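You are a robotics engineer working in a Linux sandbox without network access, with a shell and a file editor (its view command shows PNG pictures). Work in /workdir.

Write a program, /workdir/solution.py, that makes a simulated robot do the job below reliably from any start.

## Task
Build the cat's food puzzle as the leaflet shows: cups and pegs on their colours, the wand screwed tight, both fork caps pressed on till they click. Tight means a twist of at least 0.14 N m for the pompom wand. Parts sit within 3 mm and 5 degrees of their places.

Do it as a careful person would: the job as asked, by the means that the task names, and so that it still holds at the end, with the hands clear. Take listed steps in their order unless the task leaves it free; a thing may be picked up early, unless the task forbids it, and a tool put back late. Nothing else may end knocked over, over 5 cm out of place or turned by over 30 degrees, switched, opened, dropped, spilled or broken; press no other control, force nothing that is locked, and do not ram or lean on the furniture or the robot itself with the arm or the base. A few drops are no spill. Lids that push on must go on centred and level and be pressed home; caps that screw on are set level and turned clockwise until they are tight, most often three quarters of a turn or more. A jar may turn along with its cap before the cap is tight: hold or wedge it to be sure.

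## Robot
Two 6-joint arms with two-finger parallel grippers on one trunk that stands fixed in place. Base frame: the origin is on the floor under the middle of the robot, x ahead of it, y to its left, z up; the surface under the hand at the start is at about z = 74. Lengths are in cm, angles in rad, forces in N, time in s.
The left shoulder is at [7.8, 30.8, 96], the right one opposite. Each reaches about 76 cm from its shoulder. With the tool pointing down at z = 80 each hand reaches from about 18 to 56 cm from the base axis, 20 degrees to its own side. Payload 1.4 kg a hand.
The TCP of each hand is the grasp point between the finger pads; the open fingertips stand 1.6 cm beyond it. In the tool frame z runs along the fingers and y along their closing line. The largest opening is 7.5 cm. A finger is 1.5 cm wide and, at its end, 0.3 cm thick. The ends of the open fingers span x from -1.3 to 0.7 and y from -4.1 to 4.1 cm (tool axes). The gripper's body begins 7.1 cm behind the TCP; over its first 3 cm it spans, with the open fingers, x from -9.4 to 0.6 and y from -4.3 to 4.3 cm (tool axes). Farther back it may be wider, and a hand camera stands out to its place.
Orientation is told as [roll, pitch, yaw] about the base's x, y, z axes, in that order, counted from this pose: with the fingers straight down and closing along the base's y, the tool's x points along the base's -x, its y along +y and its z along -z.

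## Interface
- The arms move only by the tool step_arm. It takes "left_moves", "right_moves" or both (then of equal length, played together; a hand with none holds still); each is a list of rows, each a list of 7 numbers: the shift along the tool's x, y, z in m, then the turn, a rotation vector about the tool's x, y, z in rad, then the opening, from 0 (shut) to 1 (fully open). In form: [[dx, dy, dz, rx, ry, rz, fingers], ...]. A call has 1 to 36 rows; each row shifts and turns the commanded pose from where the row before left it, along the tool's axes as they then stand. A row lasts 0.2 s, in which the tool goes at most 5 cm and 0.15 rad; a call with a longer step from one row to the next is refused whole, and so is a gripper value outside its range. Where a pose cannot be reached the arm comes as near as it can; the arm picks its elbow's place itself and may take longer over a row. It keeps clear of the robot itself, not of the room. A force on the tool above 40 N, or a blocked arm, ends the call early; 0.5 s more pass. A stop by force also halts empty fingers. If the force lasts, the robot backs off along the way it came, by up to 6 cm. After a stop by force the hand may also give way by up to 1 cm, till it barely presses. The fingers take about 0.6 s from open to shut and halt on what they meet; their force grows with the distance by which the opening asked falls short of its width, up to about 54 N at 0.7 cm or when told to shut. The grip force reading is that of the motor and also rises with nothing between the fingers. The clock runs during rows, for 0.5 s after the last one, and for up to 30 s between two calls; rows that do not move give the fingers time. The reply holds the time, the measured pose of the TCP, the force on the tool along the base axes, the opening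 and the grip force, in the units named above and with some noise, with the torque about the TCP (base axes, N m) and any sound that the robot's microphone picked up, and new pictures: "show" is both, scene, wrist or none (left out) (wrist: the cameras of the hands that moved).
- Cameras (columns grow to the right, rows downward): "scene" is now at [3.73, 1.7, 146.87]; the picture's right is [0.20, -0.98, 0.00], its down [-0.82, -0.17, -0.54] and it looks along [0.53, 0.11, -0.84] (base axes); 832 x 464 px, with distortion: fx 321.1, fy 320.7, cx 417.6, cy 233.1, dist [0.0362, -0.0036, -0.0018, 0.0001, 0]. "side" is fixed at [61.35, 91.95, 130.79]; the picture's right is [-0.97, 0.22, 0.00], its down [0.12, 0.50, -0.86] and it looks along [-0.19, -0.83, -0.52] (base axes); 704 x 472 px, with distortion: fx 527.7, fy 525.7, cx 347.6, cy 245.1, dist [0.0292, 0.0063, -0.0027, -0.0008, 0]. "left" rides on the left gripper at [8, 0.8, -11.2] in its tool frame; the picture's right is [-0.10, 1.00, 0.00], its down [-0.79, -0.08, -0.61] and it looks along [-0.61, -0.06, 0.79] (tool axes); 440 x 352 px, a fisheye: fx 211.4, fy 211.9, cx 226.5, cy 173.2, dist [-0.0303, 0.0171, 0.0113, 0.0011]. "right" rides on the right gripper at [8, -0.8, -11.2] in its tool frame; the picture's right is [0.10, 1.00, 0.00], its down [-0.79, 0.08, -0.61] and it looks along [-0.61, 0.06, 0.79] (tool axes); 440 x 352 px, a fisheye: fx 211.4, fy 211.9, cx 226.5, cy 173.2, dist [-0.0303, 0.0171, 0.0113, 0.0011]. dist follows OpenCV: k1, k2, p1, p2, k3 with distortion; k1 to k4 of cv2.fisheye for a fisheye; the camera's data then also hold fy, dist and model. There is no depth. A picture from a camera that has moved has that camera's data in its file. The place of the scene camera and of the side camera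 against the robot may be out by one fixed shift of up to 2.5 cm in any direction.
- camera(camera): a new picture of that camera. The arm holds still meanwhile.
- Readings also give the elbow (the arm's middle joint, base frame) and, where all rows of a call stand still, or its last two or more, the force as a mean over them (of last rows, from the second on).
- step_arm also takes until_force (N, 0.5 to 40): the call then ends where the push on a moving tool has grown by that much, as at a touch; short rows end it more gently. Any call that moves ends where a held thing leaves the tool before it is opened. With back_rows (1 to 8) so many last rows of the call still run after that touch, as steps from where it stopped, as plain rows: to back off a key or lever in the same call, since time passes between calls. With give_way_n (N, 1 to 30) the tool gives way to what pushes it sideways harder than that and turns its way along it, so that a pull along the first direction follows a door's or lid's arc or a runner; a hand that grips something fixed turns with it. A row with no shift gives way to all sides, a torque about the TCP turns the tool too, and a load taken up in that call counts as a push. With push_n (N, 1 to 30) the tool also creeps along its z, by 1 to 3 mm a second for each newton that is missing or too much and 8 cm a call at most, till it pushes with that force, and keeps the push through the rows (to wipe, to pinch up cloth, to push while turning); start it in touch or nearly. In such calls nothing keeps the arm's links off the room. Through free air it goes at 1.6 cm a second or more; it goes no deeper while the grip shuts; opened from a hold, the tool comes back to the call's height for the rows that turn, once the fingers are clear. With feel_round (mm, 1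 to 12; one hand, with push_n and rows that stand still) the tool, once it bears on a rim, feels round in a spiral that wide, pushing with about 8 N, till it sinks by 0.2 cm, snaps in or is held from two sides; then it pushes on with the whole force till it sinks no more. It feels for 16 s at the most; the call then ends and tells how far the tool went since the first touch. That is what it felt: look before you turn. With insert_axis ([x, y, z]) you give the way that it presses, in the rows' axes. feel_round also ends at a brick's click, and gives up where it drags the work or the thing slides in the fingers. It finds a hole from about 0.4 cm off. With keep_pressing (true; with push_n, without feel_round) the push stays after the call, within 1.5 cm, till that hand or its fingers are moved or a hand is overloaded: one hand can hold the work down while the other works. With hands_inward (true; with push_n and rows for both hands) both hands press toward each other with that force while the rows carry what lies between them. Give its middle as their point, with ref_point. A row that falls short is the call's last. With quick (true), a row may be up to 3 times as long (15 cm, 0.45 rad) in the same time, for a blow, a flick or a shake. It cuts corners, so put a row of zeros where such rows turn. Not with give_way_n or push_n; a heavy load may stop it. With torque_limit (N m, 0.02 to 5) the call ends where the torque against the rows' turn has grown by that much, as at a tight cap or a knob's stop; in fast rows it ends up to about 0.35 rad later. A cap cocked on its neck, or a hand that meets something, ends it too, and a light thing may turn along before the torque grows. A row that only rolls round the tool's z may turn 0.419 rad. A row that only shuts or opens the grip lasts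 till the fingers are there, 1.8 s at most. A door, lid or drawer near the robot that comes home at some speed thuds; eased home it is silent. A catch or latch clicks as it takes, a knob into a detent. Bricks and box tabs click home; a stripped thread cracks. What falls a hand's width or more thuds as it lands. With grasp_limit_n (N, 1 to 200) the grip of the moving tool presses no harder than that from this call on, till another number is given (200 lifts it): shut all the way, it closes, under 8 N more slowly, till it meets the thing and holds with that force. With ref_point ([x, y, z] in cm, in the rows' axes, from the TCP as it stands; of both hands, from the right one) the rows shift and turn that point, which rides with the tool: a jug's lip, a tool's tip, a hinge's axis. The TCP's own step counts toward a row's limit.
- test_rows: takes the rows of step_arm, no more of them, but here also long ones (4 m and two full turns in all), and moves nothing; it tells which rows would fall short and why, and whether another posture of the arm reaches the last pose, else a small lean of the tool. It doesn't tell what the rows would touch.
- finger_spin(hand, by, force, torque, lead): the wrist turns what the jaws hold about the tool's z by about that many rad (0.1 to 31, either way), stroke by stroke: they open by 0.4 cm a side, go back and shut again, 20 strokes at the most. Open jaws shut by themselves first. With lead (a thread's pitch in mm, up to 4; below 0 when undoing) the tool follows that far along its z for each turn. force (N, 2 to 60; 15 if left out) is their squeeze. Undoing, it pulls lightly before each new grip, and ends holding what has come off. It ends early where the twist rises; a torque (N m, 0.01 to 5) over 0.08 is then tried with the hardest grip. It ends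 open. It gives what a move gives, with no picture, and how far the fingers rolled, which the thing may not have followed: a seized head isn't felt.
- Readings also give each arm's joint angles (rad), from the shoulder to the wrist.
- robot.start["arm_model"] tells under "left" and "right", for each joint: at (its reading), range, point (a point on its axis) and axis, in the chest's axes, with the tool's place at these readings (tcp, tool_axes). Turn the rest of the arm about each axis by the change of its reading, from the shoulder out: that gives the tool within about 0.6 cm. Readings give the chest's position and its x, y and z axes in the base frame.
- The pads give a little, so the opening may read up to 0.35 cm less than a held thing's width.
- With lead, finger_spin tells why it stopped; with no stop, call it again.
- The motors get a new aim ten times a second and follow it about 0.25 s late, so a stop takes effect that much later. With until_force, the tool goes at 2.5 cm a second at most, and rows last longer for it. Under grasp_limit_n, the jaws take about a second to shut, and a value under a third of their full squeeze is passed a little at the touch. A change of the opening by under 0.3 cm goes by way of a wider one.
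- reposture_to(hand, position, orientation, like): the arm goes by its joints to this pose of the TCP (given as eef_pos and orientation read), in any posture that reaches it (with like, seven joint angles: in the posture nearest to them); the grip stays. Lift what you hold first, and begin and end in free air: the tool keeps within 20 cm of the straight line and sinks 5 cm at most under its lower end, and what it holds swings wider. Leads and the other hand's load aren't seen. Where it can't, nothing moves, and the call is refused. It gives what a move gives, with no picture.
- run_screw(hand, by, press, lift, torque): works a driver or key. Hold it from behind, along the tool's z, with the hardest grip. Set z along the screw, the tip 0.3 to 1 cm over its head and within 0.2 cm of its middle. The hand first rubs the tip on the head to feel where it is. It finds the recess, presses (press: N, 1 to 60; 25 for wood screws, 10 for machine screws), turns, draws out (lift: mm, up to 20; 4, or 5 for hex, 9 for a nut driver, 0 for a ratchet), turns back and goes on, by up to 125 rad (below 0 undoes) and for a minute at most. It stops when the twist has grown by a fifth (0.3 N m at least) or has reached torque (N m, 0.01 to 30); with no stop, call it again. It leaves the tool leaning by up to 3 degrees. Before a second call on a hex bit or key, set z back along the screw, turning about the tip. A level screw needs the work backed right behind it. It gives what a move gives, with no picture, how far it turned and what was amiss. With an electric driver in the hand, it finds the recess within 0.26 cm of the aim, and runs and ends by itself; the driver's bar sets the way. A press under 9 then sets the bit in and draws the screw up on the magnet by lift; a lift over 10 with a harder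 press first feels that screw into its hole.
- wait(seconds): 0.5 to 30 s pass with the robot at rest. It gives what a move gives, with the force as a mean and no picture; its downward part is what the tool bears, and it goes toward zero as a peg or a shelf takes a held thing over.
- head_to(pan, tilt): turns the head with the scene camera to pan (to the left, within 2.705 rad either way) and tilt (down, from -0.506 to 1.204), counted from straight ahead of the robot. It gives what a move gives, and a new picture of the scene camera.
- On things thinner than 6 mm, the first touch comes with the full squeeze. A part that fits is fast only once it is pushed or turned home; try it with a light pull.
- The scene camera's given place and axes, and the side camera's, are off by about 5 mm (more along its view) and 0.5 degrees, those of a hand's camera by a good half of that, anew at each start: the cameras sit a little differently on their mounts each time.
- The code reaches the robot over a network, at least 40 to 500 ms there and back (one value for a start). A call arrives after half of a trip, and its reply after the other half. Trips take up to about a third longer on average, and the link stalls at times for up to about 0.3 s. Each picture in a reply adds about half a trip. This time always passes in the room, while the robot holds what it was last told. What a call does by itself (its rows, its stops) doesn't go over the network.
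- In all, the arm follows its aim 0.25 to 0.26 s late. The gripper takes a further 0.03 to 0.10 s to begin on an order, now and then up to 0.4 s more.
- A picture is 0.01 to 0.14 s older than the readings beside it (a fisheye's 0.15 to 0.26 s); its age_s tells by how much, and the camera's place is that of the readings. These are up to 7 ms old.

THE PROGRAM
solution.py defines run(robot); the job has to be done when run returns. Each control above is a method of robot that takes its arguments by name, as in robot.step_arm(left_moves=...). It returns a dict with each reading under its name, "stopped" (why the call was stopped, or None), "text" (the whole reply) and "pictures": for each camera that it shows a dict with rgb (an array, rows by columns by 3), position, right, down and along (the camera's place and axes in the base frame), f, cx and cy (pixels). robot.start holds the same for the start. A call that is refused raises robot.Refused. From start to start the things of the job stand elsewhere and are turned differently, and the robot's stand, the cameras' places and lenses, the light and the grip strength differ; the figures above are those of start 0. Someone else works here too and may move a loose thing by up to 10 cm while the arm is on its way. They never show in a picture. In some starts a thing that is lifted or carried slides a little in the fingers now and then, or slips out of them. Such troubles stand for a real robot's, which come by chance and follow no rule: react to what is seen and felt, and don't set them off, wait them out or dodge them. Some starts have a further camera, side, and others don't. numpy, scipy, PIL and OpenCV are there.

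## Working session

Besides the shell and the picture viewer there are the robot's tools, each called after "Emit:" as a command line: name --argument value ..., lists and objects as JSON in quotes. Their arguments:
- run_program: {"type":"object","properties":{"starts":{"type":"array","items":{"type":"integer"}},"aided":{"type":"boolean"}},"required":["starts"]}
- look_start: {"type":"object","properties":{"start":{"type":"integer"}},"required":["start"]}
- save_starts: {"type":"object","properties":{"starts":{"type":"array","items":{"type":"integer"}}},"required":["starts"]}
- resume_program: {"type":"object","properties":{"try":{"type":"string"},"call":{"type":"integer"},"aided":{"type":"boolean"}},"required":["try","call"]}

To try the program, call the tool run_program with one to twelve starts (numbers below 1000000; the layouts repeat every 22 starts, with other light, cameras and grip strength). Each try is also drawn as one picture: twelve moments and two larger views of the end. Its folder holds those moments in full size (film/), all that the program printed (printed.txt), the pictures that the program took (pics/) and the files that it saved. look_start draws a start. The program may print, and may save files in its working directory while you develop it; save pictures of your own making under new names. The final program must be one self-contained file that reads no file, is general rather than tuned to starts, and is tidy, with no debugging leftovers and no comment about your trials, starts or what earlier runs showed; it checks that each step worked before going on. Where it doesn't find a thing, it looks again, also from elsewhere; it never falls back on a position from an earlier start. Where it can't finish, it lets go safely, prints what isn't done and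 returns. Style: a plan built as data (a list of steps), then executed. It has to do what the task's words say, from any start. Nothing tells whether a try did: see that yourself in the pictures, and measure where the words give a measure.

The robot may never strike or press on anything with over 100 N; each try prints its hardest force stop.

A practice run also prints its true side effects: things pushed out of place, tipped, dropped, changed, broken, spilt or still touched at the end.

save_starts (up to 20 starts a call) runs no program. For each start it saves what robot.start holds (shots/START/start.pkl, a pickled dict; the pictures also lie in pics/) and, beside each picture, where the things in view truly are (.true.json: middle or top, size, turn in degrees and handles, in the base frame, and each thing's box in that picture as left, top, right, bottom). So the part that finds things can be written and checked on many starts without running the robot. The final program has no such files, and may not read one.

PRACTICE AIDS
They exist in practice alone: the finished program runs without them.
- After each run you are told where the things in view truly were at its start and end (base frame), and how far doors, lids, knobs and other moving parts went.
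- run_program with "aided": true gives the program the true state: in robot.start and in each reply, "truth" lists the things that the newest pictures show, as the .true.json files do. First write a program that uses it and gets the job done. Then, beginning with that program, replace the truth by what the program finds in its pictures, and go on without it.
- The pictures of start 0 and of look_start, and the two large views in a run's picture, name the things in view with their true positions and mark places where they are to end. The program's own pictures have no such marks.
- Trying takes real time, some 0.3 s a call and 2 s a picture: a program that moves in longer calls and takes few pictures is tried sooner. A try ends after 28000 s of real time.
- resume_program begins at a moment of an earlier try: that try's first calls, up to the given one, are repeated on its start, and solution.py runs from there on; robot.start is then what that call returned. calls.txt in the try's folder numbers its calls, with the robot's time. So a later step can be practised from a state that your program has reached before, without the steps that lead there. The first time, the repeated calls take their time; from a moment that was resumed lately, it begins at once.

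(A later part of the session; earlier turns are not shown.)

```bash
cd /workdir && cat src/g_arm.py
```

```text
# ----------------------------------------------------------------------------- arms

JOINT_PLAY = np.array([0.12, 0.05, 0.05, 0.06, 0.08, 0.08]) * DEG
STIFFNESS = np.array([200, 300, 200, 20, 15, 15]) * 100.0
SQUEEZE = {"cup": 28, "lid": 30, "drum": 35, "wand": 42}
FULL_SQUEEZE = 200


class Trouble(Exception):
    """A move did not go as it should."""


class Changed(Trouble):
    """Things are not as they were when the move was planned, but it is known how they are."""


def line_of(A, B, shift, turn):
    """Poses from A, which is left out, to B, in steps no longer than these."""
    twist = between(A, B)
    n = max(1, math.ceil(norm(twist[3:]) / shift), math.ceil(norm(twist[:3]) / turn))
    return [nudged(A, twist * (i + 1) / n) for i in range(n)]


class Arm:
    """One arm with its gripper and camera. Its methods take and give true poses; aim and told are in the robot's own terms.

    held is the part in the fingers and grip its pose in the tool's frame; watched tells that the other hand's camera is on it.
    The arm is adrift while its aim is known only roughly."""

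    def __init__(self, robot, world, side):
        self.robot, self.world, self.side = robot, world, side
        self.heard, self.bias, self.trail, self.adrift, self.partner = "", np.zeros(6), np.zeros(6), False, None
        self.note(robot.start)
        self.aim, self.opening = self.told, self.width
        self.held, self.grip, self.watched = None, None, False
        self.camera = pose(rot(rotvec((inv(self.told) @ View(self.picture).given)[:3, :3])), LENS + (0, 0.8 * SIDE[side], 0))
        self.parking = pose(tool_axes(45 * DEG * SIDE[side]), (22, 50 * SIDE[side], 99))

    def note(self, reply):
        self.reply, self.picture = reply, (reply.get("pictures") or {}).get(self.side)
        self.told = pose(Rotation.from_euler("xyz", reply[self.side + "_orientation"]).as_matrix() @ DOWN, reply[self.side + "_eef_pos"])
        self.q = np.delete(reply[self.side + "_joint angles"], 2)
        self.width = reply[self.side + "_grip_width"]
        self.force = np.array(reply.get(self.side + "_mean force", reply[self.side + "_force"]))
        self.torque = np.array(reply[self.side + "_wrist_torque"])
        self.heard += str(reply.get("heard") or "")

    def mount(self, x=None):
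        return nudged(self.camera, self.world.errors(self.side, x)[10:])

    def tool(self, x=None):
        """Where the tool is, by the readings."""
        return forward(self.side, sagged(self.q, self.world.errors(self.side, x)))[0] @ inv(forward(self.side, self.q)[0]) @ self.told

    def where(self):
        """Where the tool is, by the readings and the last picture."""
        return nudged(self.tool(), self.bias)

    def load(self):
        return self.where() @ self.grip

    def target(self):
        """Where the tool is told to be."""
        return forward(self.side, sagged(joints(self.side, self.aim)[0], self.world.errors(self.side)))[0]

    def lag(self):
        return (self.target() - self.tool())[:3, 3]

    def order(self, T):
        q = true = joints(self.side, T)[0]
        for _ in range(3):
            q = q + true - sagged(q, self.world.errors(self.side))
        return forward(self.side, np.clip(q, JOINT_RANGE[:, 0] + (0, 0, FOREARM_BEND, 0, 0, 0), JOINT_RANGE[:, 1]))[0]

    def room(self, T):
        return room(self.side, T, self.world.errors(self.side)[:6])

    def rows(self, aims):
        steps, fingers = [inv(a) @ b for a, b in zip(aims, aims[1:])], float(np.clip(self.opening / OPEN, 0, 1))
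        return [[*(step[:3, 3] / 100).tolist(), *rotvec(step[:3, :3]).tolist(), fingers] for step in steps]

    def allowed(self, way):
        """Whether the robot itself finds a way clear."""
        aims = [self.aim] + [self.order(T) for T in way[::-1][::1 + len(way) // 36][::-1]]
        return "fall short" not in self.robot.test_rows(**{self.side + "_moves": self.rows(aims)})["text"]

    def move(self, *poses, opening=None, still=0, pace=3.5, look=False, **options):
        """Goes through the poses in straight lines, pace cm a row, then stands still. Returns whether it was stopped."""
        self.opening = self.opening if opening is None else opening
        start, aims = self.target(), [self.aim]
        for end in poses:
            for T in line_of(start, end, pace, pace / 30):
                aims += line_of(aims[-1], self.order(T), 4.8, 0.14)
            start = end
        aims += [aims[-1]] * (still + 2 * look)
        rows, stopped = self.rows(aims), False
        for i in range(0, len(rows), 36):
            last = i + 36 >= len(rows)
            self.note(self.robot.step_arm(**{self.side + "_moves": rows[i:i + 36]}, show="wrist" if look and last else "none", **options))
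            self.aim = aims[-1] if last else aims[i + 36]
            stopped = bool(self.reply["stopped"]) or "out of reach" in self.reply["text"]
            if stopped:
                self.aim, self.adrift = self.told, True
                break
        if self.held is not None and self.opening == 0 and self.width < 0.25:
            part, self.held = self.held, None
            self.world.lose(part, self.tool() @ self.grip, fell=True)
            raise Trouble(f"the {part.kind} slipped out of the fingers")
        return stopped

    def settle(self, T, within=0.07):
        """Brings the tool, or the part that it holds, to a pose by the readings: soft joints stop a little short of their aim.

        Returns how far off it ends."""
        frame = np.eye(4) if self.held is None else self.grip
        for _ in range(5):
            miss = between(self.where() @ frame, T)
            if norm(miss[3:5]) < within and abs(miss[5]) < 0.15 and norm(miss[:3]) < 1.0 * DEG:
                break
            aim = nudged(self.target() @ frame, miss * (1.0 if norm(miss[3:]) > 0.5 else 0.85))
            if norm((aim - T)[:3, 3]) > 1.2 + self.adrift or self.move(aim @ inv(frame), pace=0.8):
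                break
        self.trail = between(self.where(), self.target())
        return norm((self.where() @ frame - T)[:3, 3])

    def aim_to_push(self, T, force, point):
        """The aim that makes the tool push with a force at a point while it is held at the pose T: the joints give like springs."""
        J = slopes(lambda q: forward(self.side, q)[0], joints(self.side, T)[0])
        give = J @ (J.T @ np.r_[np.cross(point - T[:3, 3], force), force] / STIFFNESS)
        return nudged(T, give + self.trail)

    def bear(self, *stages, **options):
        """Leads the held part through stages, each a pose of it, the force that it is to push with there and the point that pushes."""
        aims = [self.aim_to_push(T @ inv(self.grip), force, point) for T, force, point in stages]
        if self.move(*aims, **{"pace": 0.45, **options}):
            raise Trouble(f"the hand with the {self.held.kind} was stopped")

    def ease(self):
        """Takes the strain off the arm, without moving the tool."""
        self.move(nudged(self.tool(), 0.15 * between(self.tool(), self.target())), pace=1.0)

    def resync(self):
        """In free air, sets the robot's aim anew."""
        self.aim = self.told
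        if clearance(self.balls(self.target()), self.obstacles()) < 0.7:
            return
        try:
            self.note(self.robot.reposture_to(hand=self.side, position=self.aim[:3, 3].tolist(), like=list(self.reply[self.side + "_joint angles"]),
                                              orientation=Rotation.from_matrix(self.aim[:3, :3] @ DOWN).as_euler("xyz").tolist()))
            self.adrift = False
        except self.robot.Refused:
            pass

    def body(self):
        return whole_arm(self.side, self.where(), self.width)

    def show_load(self):
        if self.held is not None:
            self.held.put(self.load())

    def look(self, base=None, search=False):
        """The hand camera's picture at this place, with its pose fitted to the board and the holder, and the tool's pose by it.

        A base that is named must show where it is thought to be, or near by."""
        if self.picture is None:
            self.move(look=True)
        world, view, self.picture = self.world, View(self.picture), None
        J = slopes(lambda q: forward(self.side, q)[0] @ self.camera, self.q) * JOINT_PLAY
        bent = 1 + max(0.0, norm(self.force) - 3)
        wobble = J @ J.T + np.diag([5e-4 * bent] * 3 + [0.03 * bent] * 3) ** 2
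        ahead = apply(self.tool(), (-3, 0, 4))
        anchors = sorted(world.bases, key=lambda t: (t is not base, t.shape.distance(apply(inv(t.T), ahead))))
        self.bias, view.hands, findings = np.zeros(6), gripper(self.tool(), self.width) + self.partner.body(), []
        self.show_load()
        self.partner.show_load()
        for play, slack in ((1, 0.02), (6, 0.15), (6, 0.8), (6, 2.5))[:2 if base is None else 4]:
            findings.append(world.weigh(view, lambda x: self.tool(x) @ self.mount(x), wobble * play**2, anchors, search or play > 1, slack))
            if findings[-1].share > 0.6 or findings[0].shown < 25:
                break
        best = max(enumerate(findings), key=lambda entry: entry[1].share - 0.06 * entry[0])[1]
        if not world.adopt(view, best) and base is not None and best.shown >= 25:
            raise Trouble(f"the {base.kind} is not where it was")
        view.good, view.tool = best.good, view.T @ inv(self.mount())
        self.bias, view.hands = between(self.tool(), view.tool), gripper(view.tool, self.width) + self.partner.body()
        self.show_load()
        return view

    def both_views(self, base, search=False):
        """The hand's own picture, and the other hand's if that one watches."""
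        if not self.watched:
            return [self.look(base, search)]
        side_view = self.partner.look(base, search)
        base = base or self.world.board
        local = inv(base.T) @ side_view.T
        own = self.look(search=search)
        side_view.T, side_view.hands = base.T @ local, gripper(side_view.tool, self.partner.width) + self.body()
        return [own, side_view]

    def look_at_fingers(self):
        """Learns from the open fingers how the camera sits on the hand."""
        view, tool = View(self.picture), self.tool()
        view.hands = gripper(tool, self.width, vague=False)
        world, wobble = self.world, np.diag([2e-4] * 3 + [0.01] * 3) ** 2
        world.adopt(view, world.weigh(view, lambda x: tool @ self.mount(x), wobble, view.hands[:2], True))

    def look_at_load(self, views):
        """Measures how the held part sits in the fingers. It may have slid between the pads."""
        part, tool, things, found = self.held, views[0].tool, self.world.things(), []
        R, tcp = tool[:3, :3], tool[:3, 3]
        for slid, shift, turn in ((False, 0.08 * len(views), 0.03), (True, 0.5, 0.2)):
            part.T, firm = tool @ self.grip, turn / 2 if part.kind == "wand" else 0.008
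            spread = block_diag(R * (firm, turn, firm), R * (shift, 0.04, shift))
            twist = spread @ seek([outline(view, part, things) for view in views], tcp, spread, 1500 if slid else 200)[0]
            part.T = shifted(turned(part.T, twist[:3], tcp), twist[3:])
            spread = pivoted(spread, part.T[:3, 3] - tcp)
            if part.kind == "drum":
                spread = np.c_[spread, np.r_[0.1 * part.T[:3, 0], 0, 0, 0]]
            fit(views, part, things, spread, (3, 2.5, 2))
            good, shown = support(views, part, things)
            found.append((good - 0.3 * shown - slid * (4 + 0.12 * shown / len(views) ** 2), part.T))
        part.T = max(found, key=lambda entry: entry[0])[1]
        self.grip = inv(tool) @ part.T

    def balls(self, T, loaded=True, spread=0.0):
        balls = [placed(hand_balls(self.side, round(max(self.opening, self.width + spread), 1)), T), arm_balls(self.side, T)]
        if loaded and self.held is not None:
            corners = self.held.shape.corners[::1 + len(self.held.shape.corners) // 50]
            balls.append(np.c_[apply(T @ self.grip, corners), np.full(len(corners), 0.3)])
        return np.vstack(balls)

    def obstacles(self):
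        return self.world.obstacles(without=[self.held])

    def way_up(self, T, level):
        """Poses from T up to a level: straight up while the arm can, then from the shoulder."""
        way = [T]
        while T[2, 3] < level - 0.1 and len(way) < 30:
            above = raised(T, min(2.0, level - T[2, 3]))
            T = above if self.room(above) > min(0.2, self.room(T)) else forward(self.side, joints(self.side, T)[0] - (0, 0.035, 0, 0, 0, 0))[0]
            way.append(T)
        return way

    def rise(self, h, **options):
        return self.move(*self.way_up(self.target(), self.target()[2, 3] + h)[1:], **{"pace": 1.0, **options})

    def gap_to(self, body, way):
        return min(clearance(self.balls(T), body, 4.0, 0) for T in way)

    def ways_to(self, T, body):
        """Ways up, across and down to a pose that are clear of all things and of the other arm's body, low and roomy ones first."""
        start, things, cramped = self.target(), self.obstacles(), []
        allowance = max(0.0, 1.0 - self.gap_to(body, [start, T]))
        for swing, level in itertools.product((0, 0.35) if body else (0,), min(start[2, 3], T[2, 3]) + np.arange(0, 31, 3)):
            up, down = self.way_up(start, level), self.way_up(T, level)
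            a, b = joints(self.side, up[-1])[0], joints(self.side, down[-1])[0]
            a_out, b_out = (np.r_[min(q[0], max(a[0], b[0]) - swing), q[1:]] if swing else q for q in (a, b))
            across = [forward(self.side, q)[0] for p, r in ((a, a_out), (a_out, b_out), (b_out, b))
                      for q in np.linspace(p, r, 1 + int(abs(r - p).max() / 0.035))[1:]] or [down[-1]]
            way = up[1:] + across[1::2][:-1] + down[::-1]
            gap = min(clearance(self.balls(P), things) for P in across)
            if body and gap > 0.5:
                gap = min(gap, self.gap_to(body, way) + allowance + 1.3)
            if gap > 2.2:
                yield way
            elif gap > 0.5:
                cramped.append((gap, way))
        yield from (way for _, way in sorted(cramped, key=lambda entry: -entry[0]))

    def travel(self, T, **options):
        """Goes to a pose. If the other arm is in the way, it makes room, unless it holds something."""
        if self.adrift or norm(self.lag()) > 1.2:
            self.resync()
        stays = self.partner.held is not None or T is self.parking
        for way in itertools.islice(self.ways_to(T, self.partner.body() if stays else []), 4):
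            if not stays and self.gap_to(self.partner.body(), way + [raised(T, -5)]) < 2:
                self.partner.park()
            if self.gap_to(self.partner.body() + [TRUNK], way) > 2.5 or self.allowed(way):
                self.bias = np.zeros(6)
                if self.move(*way, **options):
                    raise Trouble("the arm was stopped on its way")
                return self.show_load()
        raise Trouble("there is no clear way for the arm")

    def park(self, first=True):
        """Takes an empty hand out of the way. If the other is in its way, that one goes first."""
        self.partner.watched = False
        if self.held is None and norm((self.tool() - self.parking)[:3, 3]) > 6:
            try:
                self.travel(self.parking)
            except Trouble:
                if not first:
                    raise
                self.partner.park(False)
                self.travel(self.parking)

    def viewpoints(self, points, along, body=()):
        """Poses from which the camera sees the points past all things and the other arm's body, best along a direction, with their costs."""
        middle, here = np.mean(points, 0), self.target()
        poses = at(*middle) @ watching_poses()
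        if self.opening == WATCHING and in_sight(apply(inv(here), [middle]))[0]:
            poses = np.r_[[here], poses]
        poses = poses[self.room(poses) > 1.2]
        hand, things = hand_balls(self.side, WATCHING), self.obstacles() + list(body)
        few = np.r_[hand[::40], hand[-12::2]]
        rough = np.dstack([few[:, :3] @ poses[:, :3, :3].transpose(0, 2, 1) + poses[:, None, :3, 3], np.tile(few[:, 3], (len(poses), 1))])
        poses = poses[gaps(rough.reshape(-1, 4), things, floor=TABLE + 3).reshape(len(poses), -1).min(1) > 1.5] if len(poses) else poses
        eyes, screens = (poses @ (*LENS, 1))[:, :3], self.world.things(without=[self.partner.held]) + list(body)
        hidden = np.mean([cast(p, unit(eyes - p), screens, 0.2)[0] < np.linalg.norm(eyes - p, axis=1) for p in points], 0)
        stays = np.linalg.norm(poses - here, axis=(1, 2)) < 1e-6
        costs = np.linalg.norm(eyes - middle, axis=1) + 30 * (1 - abs(unit(eyes - middle) @ along)) + 25 * hidden - 5 * stays
        costs += 4 * np.exp(-self.room(poses) / 3)
        for i in np.argsort(costs):
            if hidden[i] < 0.7 and clearance(np.r_[placed(hand, poses[i]), arm_balls(self.side, poses[i])], things) > 1.5:
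                yield costs[i], poses[i]

    def ask_to_watch(self, T):
        """Has the other hand watch the held part at a pose from the side: the hand's own camera can't tell near from far."""
        tool, witness, corners = T @ inv(self.grip), self.partner, self.held.shape.corners
        points = apply(T, corners[np.random.default_rng(0).permutation(len(corners))[:10]])
        self.watched = False
        body = [t for lift in (-1, 5) for t in whole_arm(self.side, raised(tool, lift), self.width + LET_GO)]
        for _, place in itertools.islice(witness.viewpoints(points, unit(tool[:3, 1] * (1, 1, 0)), body), 3):
            with contextlib.suppress(Trouble):
                if norm(between(witness.target(), place)) > 0.01:
                    witness.travel(place, opening=WATCHING, look=True)
                self.watched = True
                return
```

```bash
cd /workdir && cat src/f_plan.py
```

```text
# ----------------------------------------------------------------------------- grasps and routes

TIP, OPEN, LET_GO, WATCHING = 1.6, 7.5, 0.9, 1.0
LENS, LENS_TILT = np.array([8.0, 0.0, -11.1]), 0.66
SLENDER = ("wand", "fork", "fence", "short peg", "tall peg")


@functools.cache
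def hand_balls(side, width):
    """The hand as balls (x, y, z, radius) in the tool's frame."""
    balls = []
    for z in np.arange(TIP - 0.1, -5.3, -0.5):
        thick = np.interp(-z, (-1.6, 0.5, 2.5, 4.4, 5.3), (0.3, 0.6, 1.3, 2.1, 2.9))
        back = np.interp(-z, (-1.6, 0.5, 2.5, 4.4, 5.3), (-0.6, -2.2, -3.8, -6.2, -7.4))
        r = min(0.3, thick / 4)
        balls += [(x, s * (width / 2 + y), z, r) for x in np.linspace(back + r, 0.65 - r, round(1.8 - 1.3 * back))
                  for y in (r, thick - r) for s in (-1, 1)]
    for z, half in ((-5.8, max(4.3, width / 2 + 3)), (-6.7, max(4.3, width / 2 + 3)), (-7.8, 4.3), (-9.4, 4.3)):
        balls += [(x, y, z, 0.5) for x in np.linspace(-8.9, 0.15, 11) for y in np.linspace(0.5 - half, half - 0.5, 10)
                  if z > -6 or abs(y) > half - 0.6 or abs(x + 4.4) > 4.4]
    balls += [(-4.4, 0, z, 3.5) for z in (-11, -13.5, -16, -19)] + [(x, 0, -19.5, 4.0) for x in (-7.5, -10)]
    balls += [(x, 0.1 * x * SIDE[side], -12.5, 1.1) for x in (0, 1.7, 3.4, 5.1, 6.5)]
    camera = pose(ry(-LENS_TILT), (8.8, 0.8 * SIDE[side], -12.2))
    balls += [(*apply(camera, corner), 0.75) for corner in itertools.product((-0.7, 0.7), repeat=3)]
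    return np.array(balls, float)


def placed(balls, T):
    return np.c_[apply(T, balls[:, :3]), balls[:, 3]]


def arm_balls(side, T):
    _, elbow, wrist = forward(side, joints(side, T)[0])
    return np.array([(*(wrist + (elbow - wrist) * t), 4.5) for t in np.linspace(0, 1, 7)])


def gaps(balls, things, most=2.5, floor=TABLE):
    """Each ball's least gap to the things or the floor."""
    least = np.minimum(most, balls[:, 2] - balls[:, 3] - floor)
    low, high = (balls[:, :3] - balls[:, 3:]).min(0), (balls[:, :3] + balls[:, 3:]).max(0)
    for thing in things:
        middle, within = thing.middle, thing.shape.radius + thing.berth + most
        if norm(middle - np.clip(middle, low, high)) < within:
            near = np.flatnonzero(np.linalg.norm(balls[:, :3] - middle, axis=1) - balls[:, 3] < within)
            if len(near):
                gap = thing.shape.distance(apply(inv(thing.T), balls[near, :3])) - balls[near, 3] - thing.berth
                least[near] = np.minimum(least[near], gap)
    return least


def clearance(balls, things, most=2.5, floor=TABLE):
    return gaps(balls, things, most, floor).min()


def in_sight(points):
    """Whether points, given in the tool's frame, show well in the hand's camera, beside the fingers when these are nearly shut."""
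    rays = unit(points - LENS)
    across, down, ahead = (rays @ ry(-LENS_TILT))[:, [1, 0, 2]].T
    return (abs(across) < 0.9 * ahead) & (abs(down) < 0.65 * ahead) & ((down > 0.2 * ahead) | (abs(across) > 0.42 * ahead - 0.5 * down))


@functools.cache
def watching_poses():
    """Poses of the tool from which its camera has the origin in sight, from all round."""
    poses = []
    for slope, far, aside, tilt, roll in np.random.default_rng(0).uniform((0.4, 14, -1.1, -0.2, -0.5), (1.25, 30, 1.1, 1.3, 0.5), (1100, 5)):
        R = tool_axes(aside, tilt) @ rz(roll)
        T = pose(R, -far * ry(slope)[:, 0] - R @ LENS)
        if in_sight(inv(T)[None, :3, 3])[0]:
            poses.append(T)
    return np.array([at(0, 0, 0, bearing * DEG) @ T for bearing in range(0, 360, 20) for T in poses])


@dataclass(eq=False)
class Grasp:
    """The tool's pose in a part's frame, the width that it holds, how much wider it opens, and what speaks against it.

    across is the part's direction that the shutting fingers bring into line with theirs."""
    G: np.ndarray
    width: float
    play: float
    cost: float = 0.0
    across: np.ndarray = None


def fan(yaw, point, width, play, cost=0.0, tilts=(-30, -15, 0, 10, 20, 30, 37, 44, 50, 55, 60), back=0.5, spin=0, skew=0):
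    """Grasps round one closing line. The point lies between the pads, by back nearer to their ends than the TCP."""
    across = rx(np.clip(spin, -30, 30) * DEG) @ tool_axes(yaw * DEG)[:, 1]
    return [Grasp(pose(rx(spin * DEG) @ tool_axes((yaw + skew) * DEG, t * DEG), point) @ at(0, 0, -back), width, play, cost, across)
            for t in tilts]


def grasps_for(kind):
    """The grasps for a part that stands upright."""
    def at_tips(point, width, play, back):
        return fan(0, point, width, play, 1.2 + 8 * (back - 1.1), (44, 50, 54, 57, 60, 63, 66), back)

    if kind == "wand":
        return fan(0, (0, 0, 11.5), 2.7, 1.8, tilts=(0, 10, 20, 30, 37, 44, 50, 55, 60), back=0.1)
    if kind == "fork":
        return fan(90, (0, 0, 4.7), 1.0, 1.6, 0.2) + fan(0, (0, 0, 5.4), 3.6, 1.4) + fan(0, (0, 0, 6.6), 3.6, 1.2, 0.6)
    if kind == "fence":
        return [g for y in (0, -2.2, 2.2) for g in fan(90, (0, y, 2.9), 0.6, 1.4, 0.3 * abs(y))]
    if kind == "cup":
        return fan(0, (0, 0, 2.7), 4.1, 1.2)
    if kind == "lid":
        return fan(0, (0, 0, 2.5), 1.45, 1.6) + at_tips((0, 0, 2.7), 1.45, 1.6, 1.1)
    if kind == "cap":
        askew = [g for skew in (-25, 0, 25) for g in fan(90, (0, -1.1, 1.1), 1.6, 2.4, 2.0, (44, 50, 54), 1.0, skew=skew)]
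        return fan(0, (0, 0, 1.7), 4.2, 1.2) + fan(90, (0, 0, 1.4), 1.6, 1.4, 0.3) + askew
    if kind == "drum":
        tilts = (-15, 0, 15, 30, 40, 48, 55)
        level = [g for x in (0, -2.6) for g in fan(0, (x, 0, 0), 4.9, 1.6, 0.3 * abs(x), tilts)]
        return level + [g for x in (0, -2.6) for spin in (-37, -30, 30, 37)
                        for g in fan(0, (x, 0, 0), 4.5, 1.2, 0.3 * abs(x) + 0.1 * abs(spin) - 2.5, tilts, 1.3, spin)]
    z = 3.3 if kind == "short peg" else 5.2
    return fan(0, (0, 0, z), 1.6, 1.4, back=0.2) + [g for back in (1.1, 1.35) for g in at_tips((0, 0, z + 0.6), 1.6, 1.6, back)]


def rescues_for(kind):
    """The further grasps for a part that has fallen."""
    def sideways(z, width, below, cost=0.5):
        """For a part that lies: the fingertips end so far below its middle."""
        outs = [(s * t, s * (TIP * math.sin(t * DEG) + 0.6 * abs(math.cos(t * DEG)) - below))
                for t in (45, 52, 60, 75, 90, 105, 120, 135) for s in (-1, 1)]
        return [g for t, out in outs for g in fan(0, (-out, 0, z), width, 1.4, cost, (t,), 0)]

    def tipped(grasps, turn):
        M = turned(np.eye(4), np.array(turn) * DEG, SHAPES[kind].middle)
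        return [Grasp(M @ g.G, g.width, g.play, g.cost + 0.3, M[:3, :3] @ g.across) for g in grasps]

    if kind == "wand":
        return sideways(4.5, 0.82, 1.0) + sideways(7.5, 0.82, 1.0, 1.0)
    if kind == "fork":
        return sideways(2.0, 3.6, 0.3) + sideways(4.7, 3.6, 0.3) + tipped(sideways(2.0, 1.0, 1.3) + sideways(4.5, 1.0, 1.3), (0, 0, 90))
    if kind == "fence":
        edgewise = [g for z in (-0.6, 2.2, 5.0) for g in sideways(z, 4.0, 0.15)]
        return tipped(edgewise, (90, 0, 0)) + tipped(grasps_for(kind), (0, 180, 0))
    if kind == "cup":
        return sideways(2.2, 4.1, 0.9) + sideways(0.8, 4.1, 0.9) + tipped(grasps_for(kind), (0, 180, 0))
    if kind == "lid":
        return fan(0, (0, 0, 0.87), 4.5, 1.4, 0.5, range(60, 301, 15), 0.7)
    if kind == "cap":
        flat = fan(0, (0, 0, 1.7), 4.2, 1.2) + fan(90, (0, 0, 1.4), 1.6, 1.4, 0.3)
        return [g for turn in (90, 180, 270) for g in tipped(flat, (0, turn, 0))] + tipped(sideways(0.75, 1.6, 0.0), (0, 0, 90))
    if kind == "drum":
        return []
    height = SHAPES[kind].corners[:, 2].max()
    return sideways(height - 1.2, 1.6, 0.6) + sideways(1.8, 1.6, 0.6) + tipped(fan(0, (0, 0, height - 1.9), 1.6, 1.4), (0, 180, 0))


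KINDS = [kind for kind in SHAPES if kind not in ("board", "holder", "leaflet")]
GRASPS = {kind: grasps_for(kind) for kind in KINDS}
RESCUES = {kind: rescues_for(kind) for kind in KINDS}


def way_out(tool):
    """The steepest direction in which open fingers can leave a part without brushing it."""
    return unit(UP - tool[:3, 1] * tool[2, 1])


@dataclass(eq=False)
class Seat:
    """A place for a part: its pose on the carrier (none: in the room) and how far it sinks on its way in.

    via holds the shifts and turns, in the seat's own frame, that the part goes through besides; it comes in at the first."""
    local: np.ndarray
    carrier: Thing = None
    depth: float = 0.0
    cost: float = 0.0
    via: tuple = ()

    @property
    def T(self):
        return self.local if self.carrier is None else self.carrier.T @ self.local

    def entry(self, turn):
        return self.T @ self.via[0] @ turn if self.via else raised(self.T @ turn, self.depth + 0.35)


FEET = {"fork": (0.5, 1.8), "fence": (0.3, 4.2), "cap": (0.56, 1.87), "cup": 2.05, "lid": 1.75, "short peg": 0.46, "tall peg": 0.46}


@dataclass
class Hook:
    """A way into a seat with one corner of the part's foot ahead, in the seat's frame.

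    The part is tilted for that corner to be lowest, lands short of the seat's wall and is drawn along pull."""
    corner: np.ndarray
    tilt: np.ndarray
    pull: np.ndarray
    short: np.ndarray

    @staticmethod
    def of(kind, direction, lean=1.0):
        half, d = np.r_[np.broadcast_to(FEET[kind], 2), 1], np.r_[direction, 0.0]
        pull = -d if kind == "cap" else d
        return Hook(half * d, np.cross(UP, lean * np.minimum(0.22 / half, 11 * DEG) * d), pull, np.minimum(0.7 * half, 0.4) * pull)

    def at(self, corner, lean=1.0):
        """The part's pose with its corner at a point."""
        return shifted(turned(np.eye(4), lean * self.tilt, self.corner), corner - self.corner)

    def poses(self, depth):
        """The poses before it lands and after it has been drawn."""
        return self.at(self.corner - self.short + (depth + 0.3) * UP), self.at(self.corner + 0.1 * self.pull + (depth - 0.25) * UP)


def symmetries(kind, T):
    """The turns that leave a part at this pose as good as it is."""
    if kind in ROUND:
        return np.array([at(0, 0, 0, k * 10 * DEG) for k in range(36)])
    spins = range(-70, 71, 7) if kind == "drum" and T[2, 3] > TABLE + 6 else (0,)
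    return np.array([pose(rz(yaw) @ rx(spin * DEG)) for yaw in (0, math.pi) for spin in spins])


class Choice:
    """The ways in which one hand can hold a part at one seat with given grasps. Obstacles are looked at only on demand."""

    def __init__(self, world, side, kind, seat, grasps, things):
        self.side, self.kind, self.grasps, self.things = side, kind, grasps, things
        self.offsets, self.play = world.errors(side)[:6], LET_GO if seat.depth else OPEN
        self.surface = seat.T[2, 3] + seat.depth if seat.depth else 0.0
        self.variants = seat.T @ symmetries(kind, seat.T)
        self.tools = self.variants[None] @ np.array([g.G for g in grasps])[:, None]
        self.via = [seat.T @ M @ inv(seat.T) for M in seat.via]
        self.strain = self.strains(np.eye(4))
        self.hindrance = np.full(self.strain.shape, np.nan)

    def strains(self, move):
        """How awkward each way is for the arm if the seat is first moved like this."""
        tools = move @ self.tools
        spare = np.min([room(self.side, move @ M @ self.tools, self.offsets) for M in [np.eye(4), at(0, 0, 4.5)] + self.via], 0)
        lean, slant = np.arccos(np.clip(-tools[..., 2, 2], -1, 1)), abs(tools[..., 2, 1])
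        askew = joints(self.side, tools)[0][..., 4:] - (math.pi / 2, 0)
        blind = np.maximum(0, self.surface + 4.5 - (tools @ (*LENS, 1))[..., 2])
        strain = 4 * np.exp(-np.maximum(spare, 0) / 1.2) + 0.6 * lean**2 + 0.1 * np.sum(askew**2, -1) + slant + 0.4 * blind
        return np.where((spare > 0.1) & (slant < 0.9), strain, np.inf)

    def bounds(self):
        return (self.strain + np.nan_to_num(self.hindrance, posinf=np.inf)).min(1)

    def best(self, extra=0.0, strain=None):
        """The least cost, given an extra cost for each grasp, with the indices of its grasp and its variant."""
        strain = (self.strain if strain is None else strain) + np.reshape(extra, (-1, 1))
        while True:
            costs = strain + np.nan_to_num(self.hindrance, posinf=np.inf)
            g, s = np.unravel_index(costs.argmin(), costs.shape)
            if np.isinf(costs[g, s]) or not np.isnan(self.hindrance[g, s]):
                return costs[g, s], g, s
            grasp, tool = self.grasps[g], self.tools[g, s]
            hand = placed(hand_balls(self.side, round(grasp.width + min(grasp.play, self.play), 1)), tool)
            shut = placed(hand_balls(self.side, round(grasp.width, 1)), tool)
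            if np.isfinite(self.strain[g, s]):
                hand = np.vstack([hand, arm_balls(self.side, tool)])
            swept = [hand + (*h * way_out(tool), 0) for h in (0, 1.5, 3.5, 6)] + [placed(shut, M) for M in self.via]
            gap = clearance(np.vstack(swept), self.things, 1.2)
            self.hindrance[g, s] = 3 * math.exp(-gap / 0.3) if gap > 0.08 else np.inf

    def ranked(self, extra):
        """The cost and the indices of each grasp's best way, the cheapest first."""
        extra = np.array(extra, float)
        while np.isfinite((found := self.best(extra))[0]):
            yield found
            extra[found[1]] = np.inf

    def variant(self, g):
        return self.variants[self.best(np.where(np.arange(len(self.grasps)) == g, 0, np.inf))[2]]


def is_free(world, seat, part):
    """Whether a part has room at a seat."""
    corners = apply(seat.T, part.shape.corners)
    others = [p for p in world.parts if p is not part and p.T is not None]
    loose = [p for p in others if p.carrier is None and not upright(p.T)]
    return all(norm((p.T - seat.T)[:3, 3]) > 1.0 for p in others) and clearance(np.c_[corners, np.zeros(len(corners))], loose, floor=0) > 0


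def free_spots(world, part):
    """Free places on the table, well apart, each with the room that is left round a part there."""
    spots = np.array([(x, y, TABLE + 1) for x in range(27, 62, 3) for y in range(-42, 52, 3)], float)
    rooms = np.min([t.shape.distance(apply(inv(t.T), spots)) for t in world.things(without=[part])], 0) - min(part.shape.radius, 5.5)
    taken = []
    for i in np.argsort(abs(spots[:, 1]) - 5 * np.minimum(rooms, 4)):
        if rooms[i] > 1.5 and all(norm(spots[i, :2] - p) > 8 for p, _ in taken) and len(taken) < 16:
            taken.append((spots[i, :2], rooms[i]))
    return taken


def resting_places(world, part):
    """Where a part can be put down on its way: free holes and slots, and free parts of the table."""
    seats = [Seat(T, world.holder, HOLDER_TOP - T[2, 3], 1.0) for T in HOLDER_PLACES.get(part.kind.replace("short", "tall"), ())]
    if "peg" in part.kind:
        seats += [Seat(at(*p, SUNK), world.board, 1.2, 1.0) for holes in PEG_HOLES.values() for p in holes]
    if part.kind in ("fork", "fence"):
        seats += [Seat(at(*p, SUNK), world.board, 1.2, 1.0) for p in (FORK_SLOTS if part.kind == "fork" else FENCE_SLOTS)]
    topples, yaws = part.kind in SLENDER, (0,) if part.kind in ROUND else range(0, 180, 30)
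    return [seat for seat in seats if is_free(world, seat, part)] + [
        Seat(standing(part.kind, *spot, yaw * DEG), cost=1.0 + 4 * topples + 3 / free) for spot, free in free_spots(world, part) for yaw in yaws]


@functools.cache
def meeting_poses(side):
    """Poses in which a hand may hold out a part for the other."""
    samples = np.random.default_rng(0).uniform((28, -10, 87, -0.6, 0, -2), (48, 10, 100, 2.0, 1.9, 2), (2500, 6))
    poses = np.array([pose(tool_axes(-SIDE[side] * yaw, tilt) @ rz(roll), (x, y, z)) for x, y, z, yaw, tilt, roll in samples])
    return poses[np.minimum(room(side, poses, np.zeros(6)), room(side, poses @ at(0, 0, -5), np.zeros(6))) > 3]


@dataclass
class Meeting:
    """A hand-over: the part's pose, the grasp of the hand that takes it with the turn that it refers to, and where the part goes next."""
    T: np.ndarray
    grasp: Grasp
    turn: np.ndarray
    seat: Seat


def place_to_meet(world, part, side, hold, tool, width):
    """Where one hand can hold out a part for the other to take it with the tool at this pose on it: the cost and the part's pose."""
    other, things = OTHER[side], world.obstacles(without=[part])
    givers = meeting_poses(side)
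    takers = givers @ inv(hold.G) @ tool
    spare = np.min([room(other, takers @ at(0, 0, -back), world.errors(other)[:6]) for back in (0, 6)], 0)
    apart = np.linalg.norm(((givers - takers) @ (-4.4, 0, -24, 1))[:, :2], axis=1)
    costs = 3 * np.exp(-spare / 3) + 0.04 * (givers[:, 2, 3] - 87) + 3 * np.exp(-(apart - 14) / 5)
    for i in np.argsort(np.where(spare > 1.5, costs, np.inf))[:min(12, np.sum(spare > 1.5))]:
        giver = np.r_[placed(hand_balls(side, round(hold.width + 1.5, 1)), givers[i]), arm_balls(side, givers[i])]
        taker = np.r_[placed(hand_balls(other, round(width, 1)), takers[i]), arm_balls(other, takers[i])]
        limbs = [whole_arm(s, T, width)[-2:] for s, T in ((other, takers[i]), (side, givers[i]))]
        if clearance(np.r_[giver, taker], things, 3.5) > 3 and min(clearance(giver, limbs[0]), clearance(taker, limbs[1])) > 0.5:
            return costs[i], givers[i] @ inv(hold.G)
    return np.inf, None


def best_meeting(world, part, side, holds, seats):
    """The cheapest hand-over from a hand with one of the holds, each a cost and a grasp, on the way to one of the seats.

    Returns the cost, the hold's grasp and the meeting."""
    other, grasps, things, best = OTHER[side], GRASPS[part.kind], world.obstacles(without=[part]), (np.inf, None, None)
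    takes = [(cost + seat.cost, grasps[g], seat) for seat in seats
             for cost, g, _ in itertools.islice(Choice(world, other, part.kind, seat, grasps, things).ranked([g.cost for g in grasps]), 14)]
    takes = {grasp: (cost, grasp, seat) for cost, grasp, seat in sorted(takes, key=lambda entry: -entry[0])}.values()
    for (first, hold), (second, grasp, seat) in sorted(itertools.product(holds, takes), key=lambda pair: pair[0][0] + pair[1][0]):
        if first + second + 0.8 > best[0]:
            break
        width = grasp.width + grasp.play + 0.6
        giver = whole_hand(hold.G, hold.width, 0.0)
        leaving = [t for back in (0, 2.5) for t in whole_hand(hold.G @ at(0, 0, -back), hold.width + 1.2, 0.0)]
        for turn in symmetries(part.kind, np.eye(4))[::3 if part.kind in ROUND else 1]:
            tool = turn @ grasp.G
            gap = clearance(placed(hand_balls(other, round(grasp.width, 1)), tool), leaving, 1.2, -np.inf)
            if gap > 0.25:
                coming = np.vstack([placed(hand_balls(other, round(width, 1)), tool @ at(0, 0, -back)) for back in (0, 2.5, 5)])
                gap = min(gap, clearance(coming, giver, 1.2, -np.inf))
            if gap > 0.25 and first + second + 3 * math.exp(-gap / 0.4) < best[0]:
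                cost, T = place_to_meet(world, part, side, hold, tool, width)
                best = min(best, (first + second + 3 * math.exp(-gap / 0.4) + cost, hold, Meeting(T, grasp, turn, seat)), key=lambda entry: entry[0])
    return best


@dataclass
class Leg:
    """One carry: the hand, its grasp, the turn of the part's frame that the grasp refers to, where the part goes and whether it changes hands."""
    side: str
    grasp: Grasp
    turn: np.ndarray
    seat: Seat
    handed: bool = False


def grasps_of(part):
    return GRASPS[part.kind] + ([] if upright(part.T) else RESCUES[part.kind])


def route_by_hand_over(world, part, goal, shunned):
    """The cheapest way to bring a part to its seat, or else to a resting place, with a change of hands: its cost and its leg."""
    grasps, things, holds, best = grasps_of(part), world.obstacles(without=[part]), {}, (np.inf, [])
    for side in SIDE:
        choice = Choice(world, side, part.kind, Seat(part.T), grasps, things)
        ways = itertools.islice(choice.ranked([g.cost + 2 * shunned.count((side, g)) for g in grasps]), 14)
        holds[side] = {grasps[g]: (cost, inv(part.T) @ choice.variants[s]) for cost, g, s in ways}
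    for fee, seats in ((4.0, lambda: [goal]), (7.0, lambda: [] if upright(part.T) else resting_places(world, part)[:24])):
        for side in SIDE:
            if holds[side] and fee + 2 < best[0]:
                cost, grasp, meeting = best_meeting(world, part, side, [(c, g) for g, (c, _) in holds[side].items()], seats())
                if fee + cost < best[0]:
                    best = (fee + cost, [Leg(side, grasp, holds[side][grasp][1], meeting.seat, True)])
    return best


def route(world, part, goal, shunned=(), carries=(1, 2, 3)):
    """The cheapest way to bring a part to its seat in so many carries: its cost and its legs."""
    grasps, things = grasps_of(part), world.obstacles(without=[part])
    seats, choices = [Seat(part.T), goal], []
    penalty = np.array([[g.cost + 2 * shunned.count((side, g)) for g in grasps] for side in SIDE]).ravel()
    best = (np.inf, [])
    for count in carries:
        if best[0] < 3.0 * count - 1:
            break
        if count > 1 and len(seats) == 2:
            seats += resting_places(world, part)
        choices += [[Choice(world, side, part.kind, seat, grasps, things) for side in SIDE] for seat in seats[len(choices):]]
        table = np.array([np.concatenate([c.bounds() for c in pair]) for pair in choices])
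        stay = np.array([np.inf, np.inf] + [seat.cost for seat in seats[2:]])
        while True:
            first, last = (table + table[0] + penalty).min(1) + stay, (table + table[1] + penalty).min(1) + stay
            if count == 1:
                stops = []
            elif count == 2:
                stops = [np.argmin(first + last - np.where(np.isinf(stay), 0, stay))]
            else:
                a, b = np.argsort(first)[:30], np.argsort(last)[:30]
                middle = (table[a, None] + table[b] + penalty).min(2)
                i, j = np.unravel_index((first[a, None] + last[b] + middle).argmin(), middle.shape)
                stops = [a[i], b[j]]
            path, total, legs, before = [0, *stops, 1], stay[stops].sum(), [], table.copy()
            for start, end in zip(path, path[1:]):
                costs = before[start] + before[end] + penalty
                total += costs.min()
                hand, g = divmod(costs.argmin(), len(grasps))
                for node in (end, start):
                    variant = choices[node][hand].variant(g)
                    table[node, costs.argmin()] = choices[node][hand].bounds()[g]
                legs.append(Leg(list(SIDE)[hand], grasps[g], inv(seats[start].T) @ variant, seats[end]))
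            if total >= best[0]:
                break
            if np.array_equal(table, before):
                best = (total, legs)
                break
    return best


# ----------------------------------------------------------------------------- where the board should lie

BOARD_GYRATION = 10.5
PINCHES = [Seat(at(u, -9.6, BOARD_TOP + 0.15, math.pi)) for u, _ in CUP_WELLS.values()]
PINCH_GRASPS = [Grasp(pose(tool_axes(0, t * DEG)) @ at(0, 0, -0.5), 1.8, 1.8) for t in (0, 10, 20, 30)]


def dragged(T, point, shift, steps=8):
    """The poses that a sliding board goes through when one of its points is pulled straight by shift."""
    way = [T]
    for _ in range(steps):
        lever, d = way[-1][:3, :3] @ point * (1, 1, 0), np.r_[shift / steps, 0]
        turn = np.cross(lever, d) / (BOARD_GYRATION**2 + lever @ lever)
        way.append(shifted(turned(way[-1], turn, apply(way[-1], point)), d))
    return way


def sweeps_clear(world, way):
    """Whether the board can slide through these poses without meeting anything."""
    board = world.board
    others = [t for t in world.obstacles(without=[board]) if t.carrier is not board]
    corners = np.concatenate([apply(t.T, s.points[::3]) for t in others for s in t.shape.solids])
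    corners = corners[corners[:, 2] < TABLE + BOARD_TOP] * (1, 1, 0) + (0, 0, TABLE - 1)
    gaps = [np.max(abs(apply(inv(T), corners)[:, :2]) - (16, 10.5), 1) for T in way]
    edges = np.concatenate([apply(T, board.shape.corners) for T in way])
    return edges[:, 0].min() > 20 and np.all(np.array(gaps) > np.minimum(gaps[0] - 0.15, np.linspace(0.8, 1.8, len(way))[:, None]))


def best_drag(world, jobs):
    """How to drag the board so that the jobs, each a part's kind with its alternative seats, get easier.

    Returns the hand, the tool's pose in the board's frame and the board's way, or nothing if it had best stay."""
    board, things, rows = world.board, [world.board, TRUNK], []
    for kind, seats in jobs:
        grasps = GRASPS[kind]
        fetch = np.min([[Choice(world, side, kind, Seat(p.T), grasps, [TRUNK]).bounds() for side in SIDE] for p in world.parts if p.kind == kind], 0)
        extra = np.minimum(fetch - fetch.min(), 4.0 if kind in ("fence", "wand") else 1.0) if np.isfinite(fetch.min()) else np.zeros(fetch.shape)
        rows.append([(Choice(world, side, kind, seat, grasps, things), e + [g.cost for g in grasps]) for side, e in zip(SIDE, extra) for seat in seats])
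        things = things + [Thing(kind, SHAPES[kind], "wood", seats[0].T)]

    def burden(T):
        move = T @ inv(board.T)
        return sum(min(15, *(choice.best(extra, choice.strains(move))[0] for choice, extra in row)) ** 1.3 for row in rows)

    options = [(burden(board.T) - 2.5, None)]
    for pinch in PINCHES:
        for length, direction in itertools.product((3, 5, 7.5, 10, 13), circle(1, 12)):
            way = dragged(board.T, pinch.local[:3, 3], length * direction)
            if sweeps_clear(world, way):
                moved = between(board.T, way[-1])
                options.append((burden(way[-1]) + 0.3 * norm(moved[3:]) + 0.05 * abs(moved[2]) / DEG, (pinch, way)))
    for _, drag in sorted(options, key=lambda entry: entry[0]):
        if drag is None:
            break
        pinch, way = drag
        via = [inv(board.T @ pinch.local) @ T @ pinch.local for T in way[2::2]]
        seat, near = Seat(pinch.local, board, via=via), world.obstacles(without=[board])
        choices = [Choice(world, side, "board", seat, PINCH_GRASPS, near) for side in SIDE]
        (cost, g, s), choice = min(((c.best(), c) for c in choices), key=lambda entry: entry[0][0])
        if cost < 3.5:
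            return choice.side, inv(board.T) @ choice.tools[g, s], way
```

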